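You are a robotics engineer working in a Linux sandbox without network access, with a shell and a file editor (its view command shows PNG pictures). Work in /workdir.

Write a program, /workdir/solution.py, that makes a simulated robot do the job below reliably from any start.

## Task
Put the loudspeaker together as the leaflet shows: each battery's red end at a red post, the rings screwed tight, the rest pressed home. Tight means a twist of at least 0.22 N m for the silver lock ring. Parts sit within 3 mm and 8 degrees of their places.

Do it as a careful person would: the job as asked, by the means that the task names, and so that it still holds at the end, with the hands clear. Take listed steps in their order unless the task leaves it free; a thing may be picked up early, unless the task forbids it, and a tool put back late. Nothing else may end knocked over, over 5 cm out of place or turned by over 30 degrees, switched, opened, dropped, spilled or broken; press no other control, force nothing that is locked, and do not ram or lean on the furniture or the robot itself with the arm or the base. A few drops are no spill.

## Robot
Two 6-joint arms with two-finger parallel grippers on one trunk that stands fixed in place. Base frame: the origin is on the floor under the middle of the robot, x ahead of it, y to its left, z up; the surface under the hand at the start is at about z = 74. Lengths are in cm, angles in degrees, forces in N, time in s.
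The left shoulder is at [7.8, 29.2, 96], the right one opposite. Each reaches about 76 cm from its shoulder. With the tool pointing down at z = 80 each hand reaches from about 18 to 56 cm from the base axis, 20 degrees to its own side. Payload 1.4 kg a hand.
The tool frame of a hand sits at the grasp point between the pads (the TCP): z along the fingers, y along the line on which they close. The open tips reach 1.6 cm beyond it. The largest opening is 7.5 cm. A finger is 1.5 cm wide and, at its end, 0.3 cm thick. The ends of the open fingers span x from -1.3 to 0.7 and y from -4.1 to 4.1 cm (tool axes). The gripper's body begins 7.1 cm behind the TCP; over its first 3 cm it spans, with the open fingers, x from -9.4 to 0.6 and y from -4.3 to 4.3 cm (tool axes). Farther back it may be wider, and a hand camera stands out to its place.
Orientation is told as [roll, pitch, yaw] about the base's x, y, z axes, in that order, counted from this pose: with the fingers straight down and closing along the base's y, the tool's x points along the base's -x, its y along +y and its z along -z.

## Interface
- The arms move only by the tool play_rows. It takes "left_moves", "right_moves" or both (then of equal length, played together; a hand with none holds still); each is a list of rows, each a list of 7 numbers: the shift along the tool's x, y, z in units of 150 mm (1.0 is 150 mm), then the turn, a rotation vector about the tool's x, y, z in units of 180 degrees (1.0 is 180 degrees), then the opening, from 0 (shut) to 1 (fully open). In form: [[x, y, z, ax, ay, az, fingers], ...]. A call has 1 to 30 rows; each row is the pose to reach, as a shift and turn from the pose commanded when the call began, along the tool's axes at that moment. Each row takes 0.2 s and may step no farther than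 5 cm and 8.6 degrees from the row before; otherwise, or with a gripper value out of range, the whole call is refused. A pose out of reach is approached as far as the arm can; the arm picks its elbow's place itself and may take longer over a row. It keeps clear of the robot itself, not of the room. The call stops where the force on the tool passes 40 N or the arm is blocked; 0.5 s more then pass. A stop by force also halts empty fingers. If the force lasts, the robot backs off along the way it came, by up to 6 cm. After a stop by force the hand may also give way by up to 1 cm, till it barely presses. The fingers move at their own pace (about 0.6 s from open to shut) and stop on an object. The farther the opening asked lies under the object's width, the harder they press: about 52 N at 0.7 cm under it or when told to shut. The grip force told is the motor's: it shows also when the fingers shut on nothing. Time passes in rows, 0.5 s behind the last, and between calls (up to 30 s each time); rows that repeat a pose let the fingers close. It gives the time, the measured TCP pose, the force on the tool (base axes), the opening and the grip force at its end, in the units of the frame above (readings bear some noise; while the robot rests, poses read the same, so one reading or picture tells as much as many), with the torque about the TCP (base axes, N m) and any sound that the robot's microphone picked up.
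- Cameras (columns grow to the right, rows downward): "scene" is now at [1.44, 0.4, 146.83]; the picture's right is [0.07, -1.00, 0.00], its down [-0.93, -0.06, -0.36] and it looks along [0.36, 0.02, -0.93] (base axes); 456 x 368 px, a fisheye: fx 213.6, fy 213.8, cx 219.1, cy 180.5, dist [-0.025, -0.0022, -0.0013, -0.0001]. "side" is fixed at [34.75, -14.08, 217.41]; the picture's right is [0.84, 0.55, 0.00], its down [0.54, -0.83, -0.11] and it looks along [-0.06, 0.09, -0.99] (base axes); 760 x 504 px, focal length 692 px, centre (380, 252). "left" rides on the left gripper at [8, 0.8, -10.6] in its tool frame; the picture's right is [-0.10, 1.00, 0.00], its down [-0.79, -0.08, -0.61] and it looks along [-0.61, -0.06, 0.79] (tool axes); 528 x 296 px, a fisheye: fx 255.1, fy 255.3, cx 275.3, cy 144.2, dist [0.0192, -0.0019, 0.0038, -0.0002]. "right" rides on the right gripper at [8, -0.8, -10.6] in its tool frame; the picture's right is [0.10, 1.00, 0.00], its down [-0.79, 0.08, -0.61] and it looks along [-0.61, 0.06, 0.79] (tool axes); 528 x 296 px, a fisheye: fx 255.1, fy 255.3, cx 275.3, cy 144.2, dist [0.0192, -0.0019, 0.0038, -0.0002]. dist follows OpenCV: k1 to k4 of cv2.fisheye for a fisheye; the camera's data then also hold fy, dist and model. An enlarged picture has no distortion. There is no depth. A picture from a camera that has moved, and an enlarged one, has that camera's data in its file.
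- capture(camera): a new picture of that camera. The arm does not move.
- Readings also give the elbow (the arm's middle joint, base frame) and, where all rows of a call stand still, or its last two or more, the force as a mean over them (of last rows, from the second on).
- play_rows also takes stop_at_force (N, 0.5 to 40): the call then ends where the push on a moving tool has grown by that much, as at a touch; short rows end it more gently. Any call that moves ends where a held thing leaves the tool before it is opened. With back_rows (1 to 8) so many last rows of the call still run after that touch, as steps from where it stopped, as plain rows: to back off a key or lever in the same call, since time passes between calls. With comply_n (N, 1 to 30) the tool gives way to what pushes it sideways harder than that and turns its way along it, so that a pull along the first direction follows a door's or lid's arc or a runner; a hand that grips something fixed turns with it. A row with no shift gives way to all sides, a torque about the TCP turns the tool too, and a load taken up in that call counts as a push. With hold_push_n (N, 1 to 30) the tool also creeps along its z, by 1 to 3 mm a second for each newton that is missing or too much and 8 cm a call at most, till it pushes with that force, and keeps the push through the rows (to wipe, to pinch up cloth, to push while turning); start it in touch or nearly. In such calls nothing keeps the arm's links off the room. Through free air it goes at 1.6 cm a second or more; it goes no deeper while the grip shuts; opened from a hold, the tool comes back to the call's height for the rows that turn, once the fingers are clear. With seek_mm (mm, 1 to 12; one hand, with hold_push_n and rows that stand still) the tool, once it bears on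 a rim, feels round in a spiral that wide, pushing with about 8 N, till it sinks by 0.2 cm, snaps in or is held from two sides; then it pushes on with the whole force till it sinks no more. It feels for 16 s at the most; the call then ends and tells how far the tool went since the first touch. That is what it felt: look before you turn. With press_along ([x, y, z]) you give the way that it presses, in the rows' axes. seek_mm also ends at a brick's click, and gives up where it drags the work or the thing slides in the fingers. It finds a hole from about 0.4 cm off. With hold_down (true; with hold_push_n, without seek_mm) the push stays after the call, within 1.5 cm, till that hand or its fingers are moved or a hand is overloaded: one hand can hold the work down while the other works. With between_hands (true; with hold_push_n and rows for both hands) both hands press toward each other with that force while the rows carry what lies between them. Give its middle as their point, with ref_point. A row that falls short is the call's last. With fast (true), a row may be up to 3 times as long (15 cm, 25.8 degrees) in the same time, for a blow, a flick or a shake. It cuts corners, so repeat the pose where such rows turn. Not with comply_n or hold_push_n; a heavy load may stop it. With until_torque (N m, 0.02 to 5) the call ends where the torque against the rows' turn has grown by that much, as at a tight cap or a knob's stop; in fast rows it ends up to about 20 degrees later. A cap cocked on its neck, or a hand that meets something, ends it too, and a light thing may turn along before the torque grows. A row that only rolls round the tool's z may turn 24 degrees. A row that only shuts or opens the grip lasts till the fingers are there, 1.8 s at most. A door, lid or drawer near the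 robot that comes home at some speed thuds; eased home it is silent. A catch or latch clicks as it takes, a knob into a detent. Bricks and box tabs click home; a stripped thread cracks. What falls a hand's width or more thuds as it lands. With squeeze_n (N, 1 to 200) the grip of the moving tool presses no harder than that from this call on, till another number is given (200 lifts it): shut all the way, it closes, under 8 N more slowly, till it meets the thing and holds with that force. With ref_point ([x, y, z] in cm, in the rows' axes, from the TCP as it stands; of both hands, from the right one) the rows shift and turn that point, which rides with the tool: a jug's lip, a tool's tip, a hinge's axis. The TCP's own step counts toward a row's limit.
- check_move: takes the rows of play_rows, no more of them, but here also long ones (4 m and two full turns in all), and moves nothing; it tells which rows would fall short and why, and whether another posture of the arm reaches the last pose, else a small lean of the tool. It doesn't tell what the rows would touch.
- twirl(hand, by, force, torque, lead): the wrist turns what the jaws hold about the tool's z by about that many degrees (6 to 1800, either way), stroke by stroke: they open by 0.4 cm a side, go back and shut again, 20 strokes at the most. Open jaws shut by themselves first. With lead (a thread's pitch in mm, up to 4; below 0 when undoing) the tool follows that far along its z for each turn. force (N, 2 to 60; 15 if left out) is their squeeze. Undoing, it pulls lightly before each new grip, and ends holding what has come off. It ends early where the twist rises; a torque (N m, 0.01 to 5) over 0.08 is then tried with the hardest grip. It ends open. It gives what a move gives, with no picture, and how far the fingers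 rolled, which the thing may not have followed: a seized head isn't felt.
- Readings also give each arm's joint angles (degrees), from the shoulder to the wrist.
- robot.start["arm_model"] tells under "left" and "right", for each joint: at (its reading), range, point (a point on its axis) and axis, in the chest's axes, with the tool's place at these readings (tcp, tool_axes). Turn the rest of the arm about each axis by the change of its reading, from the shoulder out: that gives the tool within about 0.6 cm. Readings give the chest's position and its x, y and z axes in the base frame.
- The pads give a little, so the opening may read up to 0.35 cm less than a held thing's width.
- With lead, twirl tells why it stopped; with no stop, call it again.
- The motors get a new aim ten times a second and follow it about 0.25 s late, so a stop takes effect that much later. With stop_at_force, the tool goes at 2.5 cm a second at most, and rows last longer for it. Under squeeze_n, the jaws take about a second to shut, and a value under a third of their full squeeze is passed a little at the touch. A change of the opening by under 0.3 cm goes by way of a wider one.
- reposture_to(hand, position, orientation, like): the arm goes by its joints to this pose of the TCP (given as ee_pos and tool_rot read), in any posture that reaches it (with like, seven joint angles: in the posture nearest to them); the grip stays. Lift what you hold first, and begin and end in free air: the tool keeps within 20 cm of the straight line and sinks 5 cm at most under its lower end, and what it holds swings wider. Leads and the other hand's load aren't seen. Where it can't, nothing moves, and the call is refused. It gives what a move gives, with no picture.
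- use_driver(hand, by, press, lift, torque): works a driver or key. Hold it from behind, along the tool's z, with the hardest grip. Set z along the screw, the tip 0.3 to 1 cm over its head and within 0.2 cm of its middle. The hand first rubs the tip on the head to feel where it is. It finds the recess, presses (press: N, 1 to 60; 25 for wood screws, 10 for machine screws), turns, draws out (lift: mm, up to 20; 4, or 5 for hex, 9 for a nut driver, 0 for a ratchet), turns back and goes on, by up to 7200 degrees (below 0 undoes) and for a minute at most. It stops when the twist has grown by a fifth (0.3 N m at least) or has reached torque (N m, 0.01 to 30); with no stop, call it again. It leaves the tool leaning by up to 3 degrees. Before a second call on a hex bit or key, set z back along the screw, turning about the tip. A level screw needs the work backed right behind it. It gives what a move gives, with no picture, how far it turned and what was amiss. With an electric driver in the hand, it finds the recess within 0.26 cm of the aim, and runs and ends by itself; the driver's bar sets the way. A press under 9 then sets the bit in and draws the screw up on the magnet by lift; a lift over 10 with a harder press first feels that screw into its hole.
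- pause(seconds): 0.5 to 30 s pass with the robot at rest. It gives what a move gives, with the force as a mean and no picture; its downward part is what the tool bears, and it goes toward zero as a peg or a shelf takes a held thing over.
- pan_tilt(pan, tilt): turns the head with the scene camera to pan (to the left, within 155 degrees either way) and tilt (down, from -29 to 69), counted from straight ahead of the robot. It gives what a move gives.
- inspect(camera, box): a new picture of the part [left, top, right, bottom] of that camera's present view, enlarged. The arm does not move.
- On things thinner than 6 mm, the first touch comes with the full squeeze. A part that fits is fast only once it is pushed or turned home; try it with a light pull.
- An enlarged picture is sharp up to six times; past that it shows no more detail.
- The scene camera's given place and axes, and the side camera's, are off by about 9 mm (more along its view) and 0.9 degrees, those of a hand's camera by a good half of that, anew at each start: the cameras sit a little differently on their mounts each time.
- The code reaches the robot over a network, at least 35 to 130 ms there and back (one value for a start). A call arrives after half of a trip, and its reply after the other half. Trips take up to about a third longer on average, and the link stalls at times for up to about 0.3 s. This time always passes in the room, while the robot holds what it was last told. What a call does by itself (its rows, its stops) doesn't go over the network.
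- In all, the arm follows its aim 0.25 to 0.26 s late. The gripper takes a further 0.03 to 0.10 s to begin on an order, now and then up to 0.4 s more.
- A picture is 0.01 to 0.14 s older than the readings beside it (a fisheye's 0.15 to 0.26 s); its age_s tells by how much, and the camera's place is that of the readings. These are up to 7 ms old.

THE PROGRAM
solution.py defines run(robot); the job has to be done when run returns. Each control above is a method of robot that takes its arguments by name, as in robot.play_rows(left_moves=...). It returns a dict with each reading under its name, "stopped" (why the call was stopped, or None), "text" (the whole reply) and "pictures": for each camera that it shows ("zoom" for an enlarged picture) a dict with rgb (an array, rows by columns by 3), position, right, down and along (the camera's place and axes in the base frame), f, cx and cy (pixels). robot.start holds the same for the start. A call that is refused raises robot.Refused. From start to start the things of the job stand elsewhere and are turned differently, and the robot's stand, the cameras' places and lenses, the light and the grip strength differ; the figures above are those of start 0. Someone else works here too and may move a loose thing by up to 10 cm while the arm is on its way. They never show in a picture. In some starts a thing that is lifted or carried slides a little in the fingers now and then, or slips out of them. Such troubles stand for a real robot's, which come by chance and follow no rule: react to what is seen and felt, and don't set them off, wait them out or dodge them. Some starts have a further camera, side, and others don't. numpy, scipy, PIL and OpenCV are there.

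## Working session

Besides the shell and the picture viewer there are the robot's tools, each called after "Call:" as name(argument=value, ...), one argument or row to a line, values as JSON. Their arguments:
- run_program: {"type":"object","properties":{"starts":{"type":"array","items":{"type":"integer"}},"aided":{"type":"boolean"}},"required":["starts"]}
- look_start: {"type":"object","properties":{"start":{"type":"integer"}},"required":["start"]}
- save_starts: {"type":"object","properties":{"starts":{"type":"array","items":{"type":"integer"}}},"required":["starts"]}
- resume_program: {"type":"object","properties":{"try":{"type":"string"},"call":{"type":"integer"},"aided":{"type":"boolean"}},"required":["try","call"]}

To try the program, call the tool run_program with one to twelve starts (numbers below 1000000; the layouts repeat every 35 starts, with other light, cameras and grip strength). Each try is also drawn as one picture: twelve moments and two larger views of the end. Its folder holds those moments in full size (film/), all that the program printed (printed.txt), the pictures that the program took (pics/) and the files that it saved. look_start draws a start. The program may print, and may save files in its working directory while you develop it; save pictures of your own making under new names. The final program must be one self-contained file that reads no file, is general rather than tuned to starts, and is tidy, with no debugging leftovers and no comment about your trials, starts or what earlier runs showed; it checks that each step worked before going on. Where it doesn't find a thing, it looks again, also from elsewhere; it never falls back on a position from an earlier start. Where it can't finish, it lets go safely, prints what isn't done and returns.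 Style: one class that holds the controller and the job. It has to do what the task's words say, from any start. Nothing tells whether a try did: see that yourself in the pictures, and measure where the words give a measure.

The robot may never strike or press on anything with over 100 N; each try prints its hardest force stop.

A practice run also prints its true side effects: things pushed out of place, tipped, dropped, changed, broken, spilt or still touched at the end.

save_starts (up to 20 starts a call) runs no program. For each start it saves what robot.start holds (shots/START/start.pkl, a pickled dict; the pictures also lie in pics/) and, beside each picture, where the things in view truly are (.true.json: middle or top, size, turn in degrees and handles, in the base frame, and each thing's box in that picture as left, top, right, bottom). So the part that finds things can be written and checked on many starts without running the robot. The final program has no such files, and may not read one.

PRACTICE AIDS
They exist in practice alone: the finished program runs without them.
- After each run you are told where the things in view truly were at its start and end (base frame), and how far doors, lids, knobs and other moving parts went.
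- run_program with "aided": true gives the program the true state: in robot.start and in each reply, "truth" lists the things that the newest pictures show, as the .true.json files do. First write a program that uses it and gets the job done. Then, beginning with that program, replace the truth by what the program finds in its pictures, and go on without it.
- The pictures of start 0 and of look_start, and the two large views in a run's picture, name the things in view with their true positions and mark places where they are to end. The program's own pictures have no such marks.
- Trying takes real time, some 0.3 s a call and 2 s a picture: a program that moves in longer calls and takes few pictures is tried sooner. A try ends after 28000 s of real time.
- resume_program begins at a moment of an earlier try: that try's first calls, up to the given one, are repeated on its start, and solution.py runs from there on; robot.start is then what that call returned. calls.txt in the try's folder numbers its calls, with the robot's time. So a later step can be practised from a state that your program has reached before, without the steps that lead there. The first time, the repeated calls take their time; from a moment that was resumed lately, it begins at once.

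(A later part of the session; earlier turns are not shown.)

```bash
        if not -0.6 < arm.width - plan.width < 0.3 or arm.width < 0.15:
            self.set_jaws(arm, min(plan.width + 1.2, 7.5))
            raise Setback(f'the grip on the {thing.kind} missed')
        arm.held, thing.width, thing.snapped = thing, plan.width, False
        thing.grip = shift(0, -(grip @ plan.grasp)[1, 3], 0) @ grip
        self.remap()
        self.withdraw(arm, 2.5)
        self.fix_in_hand(arm)
        return plan

    def release(self, arm):
        thing = arm.held
        thing.pose, thing.grip, thing.spread = true_tool(arm) @ thing.grip, None, covariance(0.25, 5)
        arm.held = None
        self.set_jaws(arm, min(thing.width + 0.5, 7.5))
        self.withdraw(arm, 2.5)

    def put_down(self, arm, pose):
        """Sets the held part down on the bench and sees how it has come to rest."""
        thing = arm.held
        pose = grounded(thing.kind, pose, self.ground)
        tool, points = pose @ inverse(thing.grip), apply(pose, shape_of(thing.kind).points)
        foot = apply(inverse(tool), points[points[:, 2] < points[:, 2].min() + 0.1].mean(0))
        self.travel(arm, self.raised(arm, tool, 1.5))
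        self.settle(arm, shift(0, 0, 1.2) @ tool, 0.3, 0.4, 2.5, foot)
        self.sink(arm, tool, foot, 2.0)
        self.ease(arm)
        self.release(arm)
        rest = min(resting_poses(thing.kind, 5), key=lambda rest: angle(rest[:3, 2], pose[:3, 2]) + (
            angle(rest[:3, 0], pose[:3, 0]) if len(PARTS[thing.kind].spins) < 3 else 0))
        thing.pose = grounded(thing.kind, shift(middle_of(thing)) @ rest, self.ground)
        thing.spread = covariance((0.5, 0.5, 0.1), (3, 3, 8))
        self.withdraw(arm, 2.0)
        self.fix_on_thing(arm, thing, anew=True)

    # ------------------------------------------------------------ putting in

    def sink(self, arm, goal, point, limit, floor=-np.inf, rim=np.inf, snug=np.inf):
        """Lets the tool down its line in `goal`, pushing harder, up to a limit, whenever it stalls.

        It ends at a snap, at the height `floor`, or early at a stall over the height `rim`.  Stalled
        between `rim` and `snug`, it wiggles.  Gives the height reached.
        """
        height, force = (apply(true_tool(arm), point) - apply(goal, point))[2], 0.0
        for _ in range(24):
            if 'snap' in self.sounds or force > limit or height < floor + 0.08:
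                break
            before, height = height, self.bear(arm, goal, point, force, min(0.4, max(height - floor, 0.1)))
            if before - height < 0.1 and 'snap' not in self.sounds:
                if force >= 2 and height > rim:
                    break
                if force >= 2 and height > snug:
                    before, height = height, self.bear(arm, goal, point, force, 0.1, wiggles(0.5 + force / 3))
                if before - height < 0.15:
                    force += 2 + force // 4
        return height

    def observe(self, arm, seat):
        """Measures the kit and checks the grip in one picture."""
        thing, shape = arm.held, shape_of(arm.held.kind)
        target = apply(seat, shape.middle)
        view = self.hand_view(arm, (target + apply(true_tool(arm) @ thing.grip, shape.middle)) / 2, 12.0)
        fit = self.fit_in_hand(arm, view, False)
        slide, degrees = apart(thing.grip @ shift(shape.middle), fit.pose @ shift(shape.middle))
        if fit.support < 0.5 or slide > 0.12 or degrees * shape.radius > 8:
            self.fix_in_hand(arm)
        if not self.fix_on_kit(arm, view, target):
            raise Setback('the case is not recognised')

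    def insert(self, arm, seat, place):
        """Sets the held part in its seat, or as far in as the fingers can follow it."""
        thing, spec, shape = arm.held, PARTS[arm.held.kind], shape_of(arm.held.kind)
        way = self.seat_ways(arm, thing.kind, seat, self.present_grasp(arm))
        place = way.poses[0] if np.isfinite(way.costs[0]) else place
        lift = max((apply(place, shape.middle) - apply(seat, shape.middle))[2].round(2), 0)
        seat, aside = shift(0, 0, -lift) @ place, np.zeros(3)
        target = apply(seat, shape.middle) * [1, 1, 0] + apply(seat, shape.points)[:, 2].min() * Z
        foot = apply(inverse(seat), target)

        def tool_at(height):
            return shift(aside + height * Z) @ seat @ inverse(thing.grip)

        def offset():
            return apply(true_tool(arm) @ thing.grip, foot) - target

        self.travel(arm, self.raised(arm, tool_at(spec.entry), 1.4))
        self.observe(arm, seat)
        for nudge in NUDGES:
            aside += [*nudge, 0]
            for _ in range(3):
                degrees = min(2.0, 9 / shape.radius), min(2.0, 9 / shape.radius), spec.twist
                self.settle(arm, swung_up(arm, tool_at(spec.entry), 0.8), 0.04, 0.4, degrees, apply(thing.grip, foot))
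                before = offset()
                self.observe(arm, seat)
                if length((offset() - before) * [1, 1, 0.3]) < 0.07:
                    break
            self.sounds = ''
            self.lower(arm, offset()[2] - aside[2] - spec.entry + min(0.45, spec.entry - lift))
            height = self.sink(arm, tool_at(0), apply(thing.grip, foot), spec.push, lift or -np.inf,
                               max(spec.entry - 0.25, 0.5), spec.snug)
            self.ease(arm)
            thing.snapped = 'snap' in self.sounds and 'pop' not in self.sounds
            if thing.snapped:
                return seat
            self.observe(arm, seat)
            if min(offset()[2], height + 0.15) < max(spec.snug, lift + 0.15):
                return seat
            aside = np.zeros(3)
            if abs(offset()[2] - spec.entry) < 0.3:
                sight = target - (true_tool(arm) @ arm.mount)[:3, 3]
                aside = sight / sight[2] * (offset()[2] - spec.entry) * 0.7
            self.follow(arm, self.line(arm, tool_at(spec.entry + 1.2), 3.0))
        raise Setback(f'the {thing.kind} does not go in')

    def measure_seated(self, arm, thing, seat):
        """Looks at a part that should be in its seat.  Gives how far it is aside, too high and tilted."""
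        shape, point = shape_of(thing.kind), middle_of(thing)
        view = self.hand_view(arm, point, 12.0)
        if not self.fix_on_kit(arm, view, point):
            raise Setback('the case is not recognised')
        view = self.hand_view(arm, point, shape.radius + 1.0) if shape.radius < 5 else view
        view.pose = true_tool(arm) @ arm.mount
        edges_at = part_edges(thing.kind, seat, [other for other in self.things if other.seated])
        starts = [thing.pose] + [shift(0, 0, height) @ seat for height in (0, 0.35, 0.7)]
        fit = best_fit(view, edges_at, starts, covariance((0.1, 0.1, 0.3), 3), 0.15, shape.middle, seat, 0.7)
        if fit.support < 0.45 and not thing.snapped:
            raise Setback(f'the {thing.kind} is not in its place')
        thing.pose = fit.pose
        return deviation(thing.kind, fit.pose, seat)

    # ------------------------------------------------------------ pressing home

    def press_plan(self, arm, pose, spot):
        """The easiest pose in which the fingertips of an arm rest on a spot of a part."""
        tools = PRESS_ATTITUDES.copy()
        if spot.closing is not None:
            tools = tools[np.abs(tools[:, :3, 1] @ pose[:3, :3] @ spot.closing) > 0.96]
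        tools[:, :3, 3] = apply(pose, spot.point) - tools[:, :3, :3] @ FINGERTIP
        costs = stance_cost(arm, self.maps, tools, spot.opening, 0) + np.abs(tools[:, 2, 1]) * 10 * min(spot.opening, 1)
        return Record(cost=costs.min() + 2 * arm.parked, arm=arm, tool=tools[costs.argmin()])

    def press_home(self, thing, seat, spot):
        """Pushes a part down with the fingertips till it snaps in.  Gives the arm that did it."""
        self.remap(without=thing)
        plan = min((self.press_plan(arm, seat, spot) for arm in self.arms), key=lambda plan: plan.cost)
        if not np.isfinite(plan.cost):
            raise Setback(f'the {thing.kind} cannot be pressed')
        self.remap()
        arm, point = plan.arm, apply(seat, spot.point)
        proud = max(deviation(thing.kind, thing.pose, seat)[1], 0)
        self.engage(arm)
        arm.opening = spot.opening
        self.travel(arm, self.raised(arm, plan.tool, proud + 1.5))
        if not self.fix_on_kit(arm, self.hand_view(arm, point, 12), point):
            raise Setback('the case is not recognised')
        self.settle(arm, swung_up(arm, shift(0, 0, proud) @ plan.tool, 0.7), 0.08, 0.35, 3, FINGERTIP)
        self.sounds = ''
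        self.lower(arm, 1.1)
        self.sink(arm, plan.tool, FINGERTIP, 14, -0.7)
        self.ease(arm)
        thing.snapped |= 'snap' in self.sounds
        self.withdraw(arm, 2.5)
        return arm

    # ------------------------------------------------------------ screwing

    def screw_plan(self, arm, seat):
        """The run of tool poses, clockwise round a ring, with which an arm turns it farthest."""
        grasps, best = grasps_of('ring'), Record(cost=np.inf)
        poses = shift(seat[:3, 3]) @ np.array([turn(Z, degrees) for degrees in range(175, -180, -5)])
        for grasp, cost in zip(grasps.tools, grasps.costs):
            if grasp[2, 2] < -0.55 and grasp[2, 0] < 0.05 and apply(grasp, FINGERTIP)[2] > 0.3:
                costs = stance_cost(arm, self.maps, poses @ grasp, 5.6, 1.6)
                for count in range(4, 22):
                    runs = np.convolve(np.minimum(costs, 1e6), np.ones(count) / count, 'valid') + cost + 40 / count
                    if runs.min() + arm.parked < min(best.cost, 1e3):
                        tools = shift(0, 0, 0.2) @ poses[runs.argmin():][:count] @ grasp
                        best = Record(cost=runs.min() + arm.parked, arm=arm, tools=tools)
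        return best

    def turn_ring(self, arm, tools, squeeze):
        """One stroke on a ring.  Gives the twist (N m) that the wrist bears at its end."""
        self.settle(arm, tools[0], 0.3, 0.25, 3, tries=1)
        self.set_jaws(arm, 0.0, 0.0, 0.0, 0.0, squeeze_n=squeeze)
        if not 5.0 < arm.width < 5.9:
            raise Setback('the grip on the ring missed')
        self.follow(arm, shift(0, 0, -0.15) @ tools[1:], rest=2, free=False)
        lag = solve_joints(arm.name, arm.command) - arm.joints - lead_of(arm, arm.joints, arm.way)
        self.ease(arm)
        self.set_jaws(arm, 7.2, 7.2)
        return lag[5] * STIFFNESS[5] / tools[-1][2, 2]

    def screw_tight(self, ring, seat):
        """Turns a ring till it is tight.  The light squeeze slips long before the thread is in danger."""
        self.remap(without=ring)
        plan = min((self.screw_plan(arm, seat) for arm in self.arms), key=lambda plan: plan.cost)
        if not np.isfinite(plan.cost):
            raise Setback('the ring cannot be turned')
        self.remap()
        arm, tools, point = plan.arm, plan.tools, seat[:3, 3]
        self.engage(arm)
        arm.opening = 7.2
        for tool in tools[-1], tools[0]:
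            self.travel(arm, self.raised(arm, tool, 2.2))
            if not self.fix_on_kit(arm, self.hand_view(arm, point, 12), point):
                raise Setback('the case is not recognised')
        squeeze, twists = 6.0, [0.0]
        for stroke in range(int(1800 / (5 * len(tools)))):
            twists.append(self.turn_ring(arm, tools, squeeze))
            if min(twists[-2:]) > TIGHT:
                ring.snapped = True
                self.withdraw(arm, 2.5)
                return arm
            if twists[-1] < TIGHT and (min(twists[-2:]) > 0.15 or stroke * 5 * len(tools) > 900):
                squeeze = min(squeeze * 1.25, 16)
            self.follow(arm, tools[::-1], rest=1)
        raise Setback('the ring does not get tight')
E
cat > src/70_job.py <<'E'

    # ------------------------------------------------------------ the job

    def prepare(self):
        """Clears the view, finds the case and the parts, and calibrates the arms."""
        for arm in self.arms:
            self.park(arm)
        self.find_case()
        case, views = self.case.pose, self.bench_views()
        self.ground = ground_map(case, leaflet_foot(views, case))
        self.steps = [(kind, case @ seat) for kind, spec in PARTS.items() for seat in spec.seats]
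        self.steps = [(kind, self.battery_seat(views[1], seat) if kind == 'battery' else seat) for kind, seat in self.steps]
        self.search_bench(views)
        self.remap()
        for arm in self.arms:
            self.calibrate(arm)

    def done(self, kind, seat):
        return any(thing.seated and thing.kind == kind and deviation(kind, thing.pose, seat)[0] < 1 for thing in self.things)

    def bring(self, kind, seat, whim):
        """Takes a loose part, by stopovers if need be, to its seat and lets it go there."""
        for _ in range(6):
            plan = self.pick(self.choose(kind, seat, whim))
            if plan and plan.final:
                seat = self.insert(plan.arm, seat, plan.place)
                self.release(plan.arm)
                return plan.thing, plan.arm
            if plan:
                self.put_down(plan.arm, plan.place)
        raise Setback(f'the {kind} cannot be brought to its place')

    def secure(self, thing, seat, arm=None):
        """Presses or screws home a part that lies in its seat, and checks that it sits right."""
        kind, spec = thing.kind, PARTS[thing.kind]
        if kind != 'battery':
            seat = min(seat @ spec.spins, key=lambda spun: apart(spun, thing.pose)[1])
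        aside, high, tilt = self.measure_seated(arm, thing, seat) if arm else deviation(kind, thing.pose, seat)
        if not thing.snapped and (aside > 0.6 or tilt > 20 or high > max(spec.entry, 0.5)):
            raise Setback(f'the {kind} is not in its place')
        if kind == 'ring':
            aside, high, tilt = self.measure_seated(self.screw_tight(thing, seat), thing, seat)
        for spot in list(spec.presses) * 2:
            if not thing.snapped:
                aside, high, tilt = self.measure_seated(self.press_home(thing, seat, spot), thing, seat)
        if not thing.snapped and (aside > 0.28 or tilt > 6 or high > 0.25):
            raise Setback(f'the {kind} does not sit right')
        thing.pose, thing.seated = seat, True
        self.remap()

    def let_go(self, arm):
        """Frees a hand after a setback.  A part that is in its seat stays there; another is laid down."""
        thing = arm.held
        self.ease(arm)
        if thing and arm.width < max(thing.width - 0.9, 0.15):
            arm.held = thing = None
        if thing:
            pose = true_tool(arm) @ thing.grip
            offs = [deviation(kind, pose, seat) for kind, seat in self.steps if kind == thing.kind]
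            if any(aside < 0.4 and high < PARTS[thing.kind].snug for aside, high, _ in offs):
                return self.release(arm)
        elif not arm.parked:
            self.set_jaws(arm, min(arm.width + 0.5, 7.5))
        if not arm.parked:
            self.withdraw(arm, 3.0)
        if thing:
            self.remap()
            stopovers = self.stopovers(thing.kind)
            _, costs, poses = self.stopover_ways(arm, thing.kind, stopovers, self.present_grasp(arm))
            if np.isfinite(costs.min()):
                return self.put_down(arm, poses[costs.argmin(), 0])
            spot = apply(stopovers[0], shape_of(thing.kind).middle)
            self.put_down(arm, shift(spot - apply(pose, shape_of(thing.kind).middle)) @ pose)

    def clear_hands(self):
        """Empties and parks both arms, trying again if that is itself interrupted."""
        for arm in sorted(self.arms, key=lambda arm: arm.parked) * 3:
            try:
                if arm.held or not arm.parked:
                    self.let_go(arm)
                    self.park(arm)
            except Setback as setback:
                print(f'While clearing the {arm.name} hand: {setback}.')

    def fit_part(self, kind, seat):
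        """One step of the leaflet.  After each setback it looks anew and tries again."""
        rests_in_seat = 0
        for attempt in range(10):
            try:
                if attempt or not self.loose(kind):
                    self.clear_hands()
                    self.survey(kind)
                near = [thing for thing in self.loose(kind) if nearly_seated(kind, thing.pose, seat)]
                rests_in_seat += bool(near)
                if near and rests_in_seat % 3:
                    return self.secure(near[0], seat)
                thing, arm = self.bring(kind, seat, 0.7 * min(attempt, 3))
                return self.secure(thing, seat, arm)
            except Setback as setback:
                print(f'Setback: {setback}.')
        raise Setback(f'giving up on the {kind}')

    def inspect_speaker(self):
        """Checks with the head camera that all outer parts still sit in place.  Tells whether they do."""
        self.clear_hands()
        view, sound = self.head_view(self.case.pose[:3, 3], 14), True
        for thing in [thing for thing in self.things if thing.kind not in ('case', 'battery', 'board', 'woofer')]:
            edges_at = part_edges(thing.kind, thing.pose, [other for other in self.things if other is not thing])
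            fit = fit_pose(view, edges_at, thing.pose, covariance(0.15, 2), 0.2, shape_of(thing.kind).middle)
            if fit.support < 0.35 and thing.kind not in ('baffle', 'ring'):
                self.things = [other for other in self.things if other is not thing]
                sound = False
        return sound

    def assemble(self):
        try:
            self.prepare()
            for _ in range(3):
                for kind, seat in self.steps:
                    if not self.done(kind, seat):
                        self.fit_part(kind, seat)
                if self.inspect_speaker():
                    break
        except Setback as setback:
            print(f'Stopping: {setback}.')
        self.clear_hands()
        undone = [kind for kind, seat in self.steps if not self.done(kind, seat)] if self.steps else list(PARTS)
        print(f'Not done: {", ".join(undone)}.' if undone else 'The loudspeaker is assembled.')


def run(robot):
    Assembler(robot).assemble()
E
cat >> src/35_planning.py <<'E'


# ---------------------------------------------------------------- seating

HANDY_SPOTS = [(33, 0), (44, 0), (34, 20), (34, -20), (46, 20), (46, -20)]
DETOUR = 12.0
NUDGES = [(0, 0), (0, 0), (0.1, 0), (-0.1, 0), (0, 0.1), (0, -0.1)]
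TIGHT = 0.3


def wiggles(force):
    """Rows of sideways force and of twist that work a caught part into its seat."""
    steps = np.arange(16)
    sways = np.c_[np.cos(steps * np.pi / 4), np.sin(steps * np.pi / 4), 0.08 * np.sin(steps * np.pi / 4)]
    return [*(force * sways * np.minimum((steps + 2) / 8, 1)[:, None]), (0, 0, 0), (0, 0, 0)]


def deviation(kind, pose, seat):
    """How far a part is beside its seat and over it, and by how many degrees it is turned."""
    middle = shape_of(kind).middle
    off = apply(pose, middle) - apply(seat, middle)
    spins = PARTS[kind].spins
    degrees = angle(pose[:3, 2], seat[:3, 2]) if len(spins) > 2 else min(apart(pose, spun)[1] for spun in seat @ spins)
    return length(off[:2]), off[2], degrees


def nearly_seated(kind, pose, seat):
    aside, high, degrees = deviation(kind, pose, seat)
    return aside < 0.6 and high < max(PARTS[kind].entry, 0.5) and degrees < 15
E
sed -i 's/costs.append(cost + pinch.cost)/costs.append(1.5 * (cost + pinch.cost))/' src/35_planning.py
./mk.sh && cat > dev/t5.py <<'E'
# plans (with detours) for every step of some starts, from true poses
exec(open('dev/off.py').read())
for s in map(int,sys.argv[1:]):
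    job=offline(s); out=[]
    for kind,seat in job.steps:
        t0=time.time(); txt=kind[:4]
        try:
            for k in range(5):
                p=job.choose(kind,seat,0); t=p.thing; txt+=f' {p.arm.name[0]}{p.cost:.0f}'
                if p.final: break
                txt+=f'>({angle(p.place[:3,2],Z):.0f})'
                rest=min(resting_poses(kind,5),key=lambda r:angle(r[:3,2],p.place[:3,2])+(angle(r[:3,0],p.place[:3,0]) if len(PARTS[kind].spins)<3 else 0))
                t.pose=grounded(kind,shift(apply(p.place,shape_of(kind).middle))@rest,job.ground)
        except Setback as e: txt+=' FAIL'; t=job.loose(kind)[0]
        t.seated=True; t.pose=seat; out.append(txt+(f' [{time.time()-t0:.0f}s]' if time.time()-t0>6 else ''))
    print(s,round(job.case.pose[0,3]),' | '.join(out),flush=True)
E
cat > dev/t.py <<'E'
exec(open('dev/sub.py').read())
f='dev/off.py'
sub(f,"exec(open('/workdir/dev/x1.py').read().split('def setup')[0])\n",'''def from_truth(t,K):
    kind=t['name'].split()[-1]; s=shape_of(kind); c=np.array(t['centre'])
    if kind=='battery': R=turn(Z,t['yaw'])@turn(Y,90)
    elif kind in('board','baffle'): R=turn(Z,t['yaw']+90)
    else:
        R=turn(Z,t['yaw']+90*(kind=='bumper')); d=c-K; out=np.array([np.sign(d[0]+7),0,0]) if abs(d[0]+7)-14.5>abs(d[1])-30 else np.array([0,np.sign(d[1]),0])
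        R=R@turn(X,t['tilt']) if kind=='bumper' and t['tilt']>60 else turn(np.cross(Z,out),t['tilt'])@R
    return new_thing(kind,shift(c)@R@shift(-s.middle),covariance(.3,3))
''')
between(f,"    job.things=[from_truth","    return job","""    b=[t['centre'] for t in T if 'board' in t['name']][0]; K=np.array((b[0]+17.8,b[1],MAT)); job.things=[from_truth(t,K) for t in T]
    job.case=new_thing('case',shift(K)); job.things.append(job.case); job.ground=ground_map(shift(K),shift(K+[15,0,0]))
    job.steps=[(kind,shift(K)@seat) for kind,spec in PARTS.items() for seat in spec.seats]
    for t in job.things[:-1]: t.pose=grounded(t.kind,t.pose,job.resting_heights())
""")
E
python3 dev/t.py; export OMP_NUM_THREADS=1 OPENBLAS_NUM_THREADS=1; timeout 500 python3 dev/t5.py 1 2>&1 | tail
```

```text
1 57 batt l11 | batt r15 | boar l3 | baff l4 | woof l7 | woof r7 | ring l4 | ring r4 | gril l11 | gril r13 | twee FAIL [65s] | twee FAIL [40s] | tube FAIL [41s] | knob r6 | bump r25 [35s] | bump r8
```

```bash
cd /workdir && ls -la . src dev && wc -l src/* && cat mk.sh
```

```text
.:
total 1988
drwxr-xr-x  9 agent agent   4096 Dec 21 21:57 .
drwxr-xr-x 22 root  root    4096 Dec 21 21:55 ..
drwxr-xr-x  2 agent agent   4096 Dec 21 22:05 __pycache__
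drwxr-xr-x  2 agent agent   4096 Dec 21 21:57 dev
-rw-r--r--  1 agent agent    601 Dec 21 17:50 dumptruth.py
-rw-r--r--  1 agent agent   1218 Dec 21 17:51 kin0.py
-rwxr-xr-x  1 agent agent    162 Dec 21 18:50 mk.sh
drwxr-xr-x  2 agent agent   4096 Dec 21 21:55 pics
drwxr-xr-x 35 agent agent   4096 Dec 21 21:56 runs
drwxr-xr-x 22 agent agent   4096 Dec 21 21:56 shots
-rw-r--r--  1 agent agent 114163 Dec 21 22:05 solution.py
drwxr-xr-x  2 agent agent   4096 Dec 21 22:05 src
drwxr-xr-x  3 agent agent   4096 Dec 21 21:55 start0
-rw-r--r--  1 agent agent    769 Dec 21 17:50 tile.py
-rw-r--r--  1 agent agent 961102 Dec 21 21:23 v.png
-rw-r--r--  1 agent agent 900718 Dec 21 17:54 v2.png

dev:
total 160
drwxr-xr-x 2 agent agent 4096 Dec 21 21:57 .
drwxr-xr-x 9 agent agent 4096 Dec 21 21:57 ..
-rw-r--r-- 1 agent agent 2462 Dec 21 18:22 armfit.py
-rw-r--r-- 1 agent agent 1573 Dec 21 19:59 ba2.py
-rw-r--r-- 1 agent agent 3714 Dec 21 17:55 base.py
-rwxr-xr-x 1 agent agent  514 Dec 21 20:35 brief.sh
-rw-r--r-- 1 agent agent  360 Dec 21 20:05 cfg.py
-rw-r--r-- 1 agent agent  369 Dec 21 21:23 crops.py
-rw-r--r-- 1 agent agent 4534 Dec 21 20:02 debug.py
-rw-r--r-- 1 agent agent 1066 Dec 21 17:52 e1.py
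-rw-r--r-- 1 agent agent 2459 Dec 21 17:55 e2.py
-rw-r--r-- 1 agent agent 1889 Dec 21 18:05 e3.py
-rw-r--r-- 1 agent agent 2134 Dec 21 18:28 e4.py
-rw-r--r-- 1 agent agent 1208 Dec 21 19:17 e5.py
-rw-r--r-- 1 agent agent 1141 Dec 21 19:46 e6.py
-rw-r--r-- 1 agent agent 1196 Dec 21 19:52 e7.py
-rw-r--r-- 1 agent agent 2456 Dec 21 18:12 fingerba.py
-rw-r--r-- 1 agent agent 4392 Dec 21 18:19 kitba.py
-rw-r--r-- 1 agent agent 2198 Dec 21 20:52 kitset.py
-rw-r--r-- 1 agent agent 1844 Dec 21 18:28 lagfit.py
-rw-r--r-- 1 agent agent  558 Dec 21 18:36 lagfit2.py
-rw-r--r-- 1 agent agent 1686 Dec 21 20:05 mock.py
-rw-r--r-- 1 agent agent 4092 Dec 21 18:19 models.py
-rw-r--r-- 1 agent agent 2302 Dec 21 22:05 off.py
-rw-r--r-- 1 agent agent 3226 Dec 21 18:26 partba.py
-rw-r--r-- 1 agent agent  913 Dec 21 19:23 plot.py
-rw-r--r-- 1 agent agent 3378 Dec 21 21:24 s1.py
-rw-r--r-- 1 agent agent  208 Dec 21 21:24 s1.sh
-rw-r--r-- 1 agent agent  435 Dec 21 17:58 showlog.py
-rw-r--r-- 1 agent agent  261 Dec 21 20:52 sub.py
-rw-r--r-- 1 agent agent 1170 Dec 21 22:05 t.py
-rw-r--r-- 1 agent agent 1392 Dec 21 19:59 t2.py
-rw-r--r-- 1 agent agent  632 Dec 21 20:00 t3.py
-rw-r--r-- 1 agent agent  990 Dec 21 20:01 t4.py
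-rw-r--r-- 1 agent agent  949 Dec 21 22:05 t5.py
-rw-r--r-- 1 agent agent 1687 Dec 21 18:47 vis.py
-rw-r--r-- 1 agent agent 6256 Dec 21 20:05 x1.py

src:
total 132
drwxr-xr-x 2 agent agent  4096 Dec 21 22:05 .
drwxr-xr-x 9 agent agent  4096 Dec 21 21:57 ..
-rw-r--r-- 1 agent agent 10936 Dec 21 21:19 10_geometry.py
-rw-r--r-- 1 agent agent 11137 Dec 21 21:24 20_vision.py
-rw-r--r-- 1 agent agent  4012 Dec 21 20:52 25_gripper.py
-rw-r--r-- 1 agent agent  6575 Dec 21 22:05 28_arm.py
-rw-r--r-- 1 agent agent  8055 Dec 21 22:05 30_parts.py
-rw-r--r-- 1 agent agent  7720 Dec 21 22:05 35_planning.py
-rw-r--r-- 1 agent agent 10982 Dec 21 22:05 40_survey.py
-rw-r--r-- 1 agent agent 20845 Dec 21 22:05 50_controller.py
-rw-r--r-- 1 agent agent  7351 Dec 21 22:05 55_survey.py
-rw-r--r-- 1 agent agent 20095 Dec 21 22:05 60_handling.py
-rw-r--r-- 1 agent agent  6455 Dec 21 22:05 70_job.py
   266 src/10_geometry.py
   210 src/20_vision.py
    83 src/25_gripper.py
   141 src/28_arm.py
   130 src/30_parts.py
   166 src/35_planning.py
   206 src/40_survey.py
   379 src/50_controller.py
   127 src/55_survey.py
   347 src/60_handling.py
   132 src/70_job.py
  2187 total
#!/bin/sh
# mk.sh [dev files...] : builds solution.py from src plus dev files
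cd /workdir && cat src/*.py "$@" > solution.py && python3 -m py_compile solution.py
```

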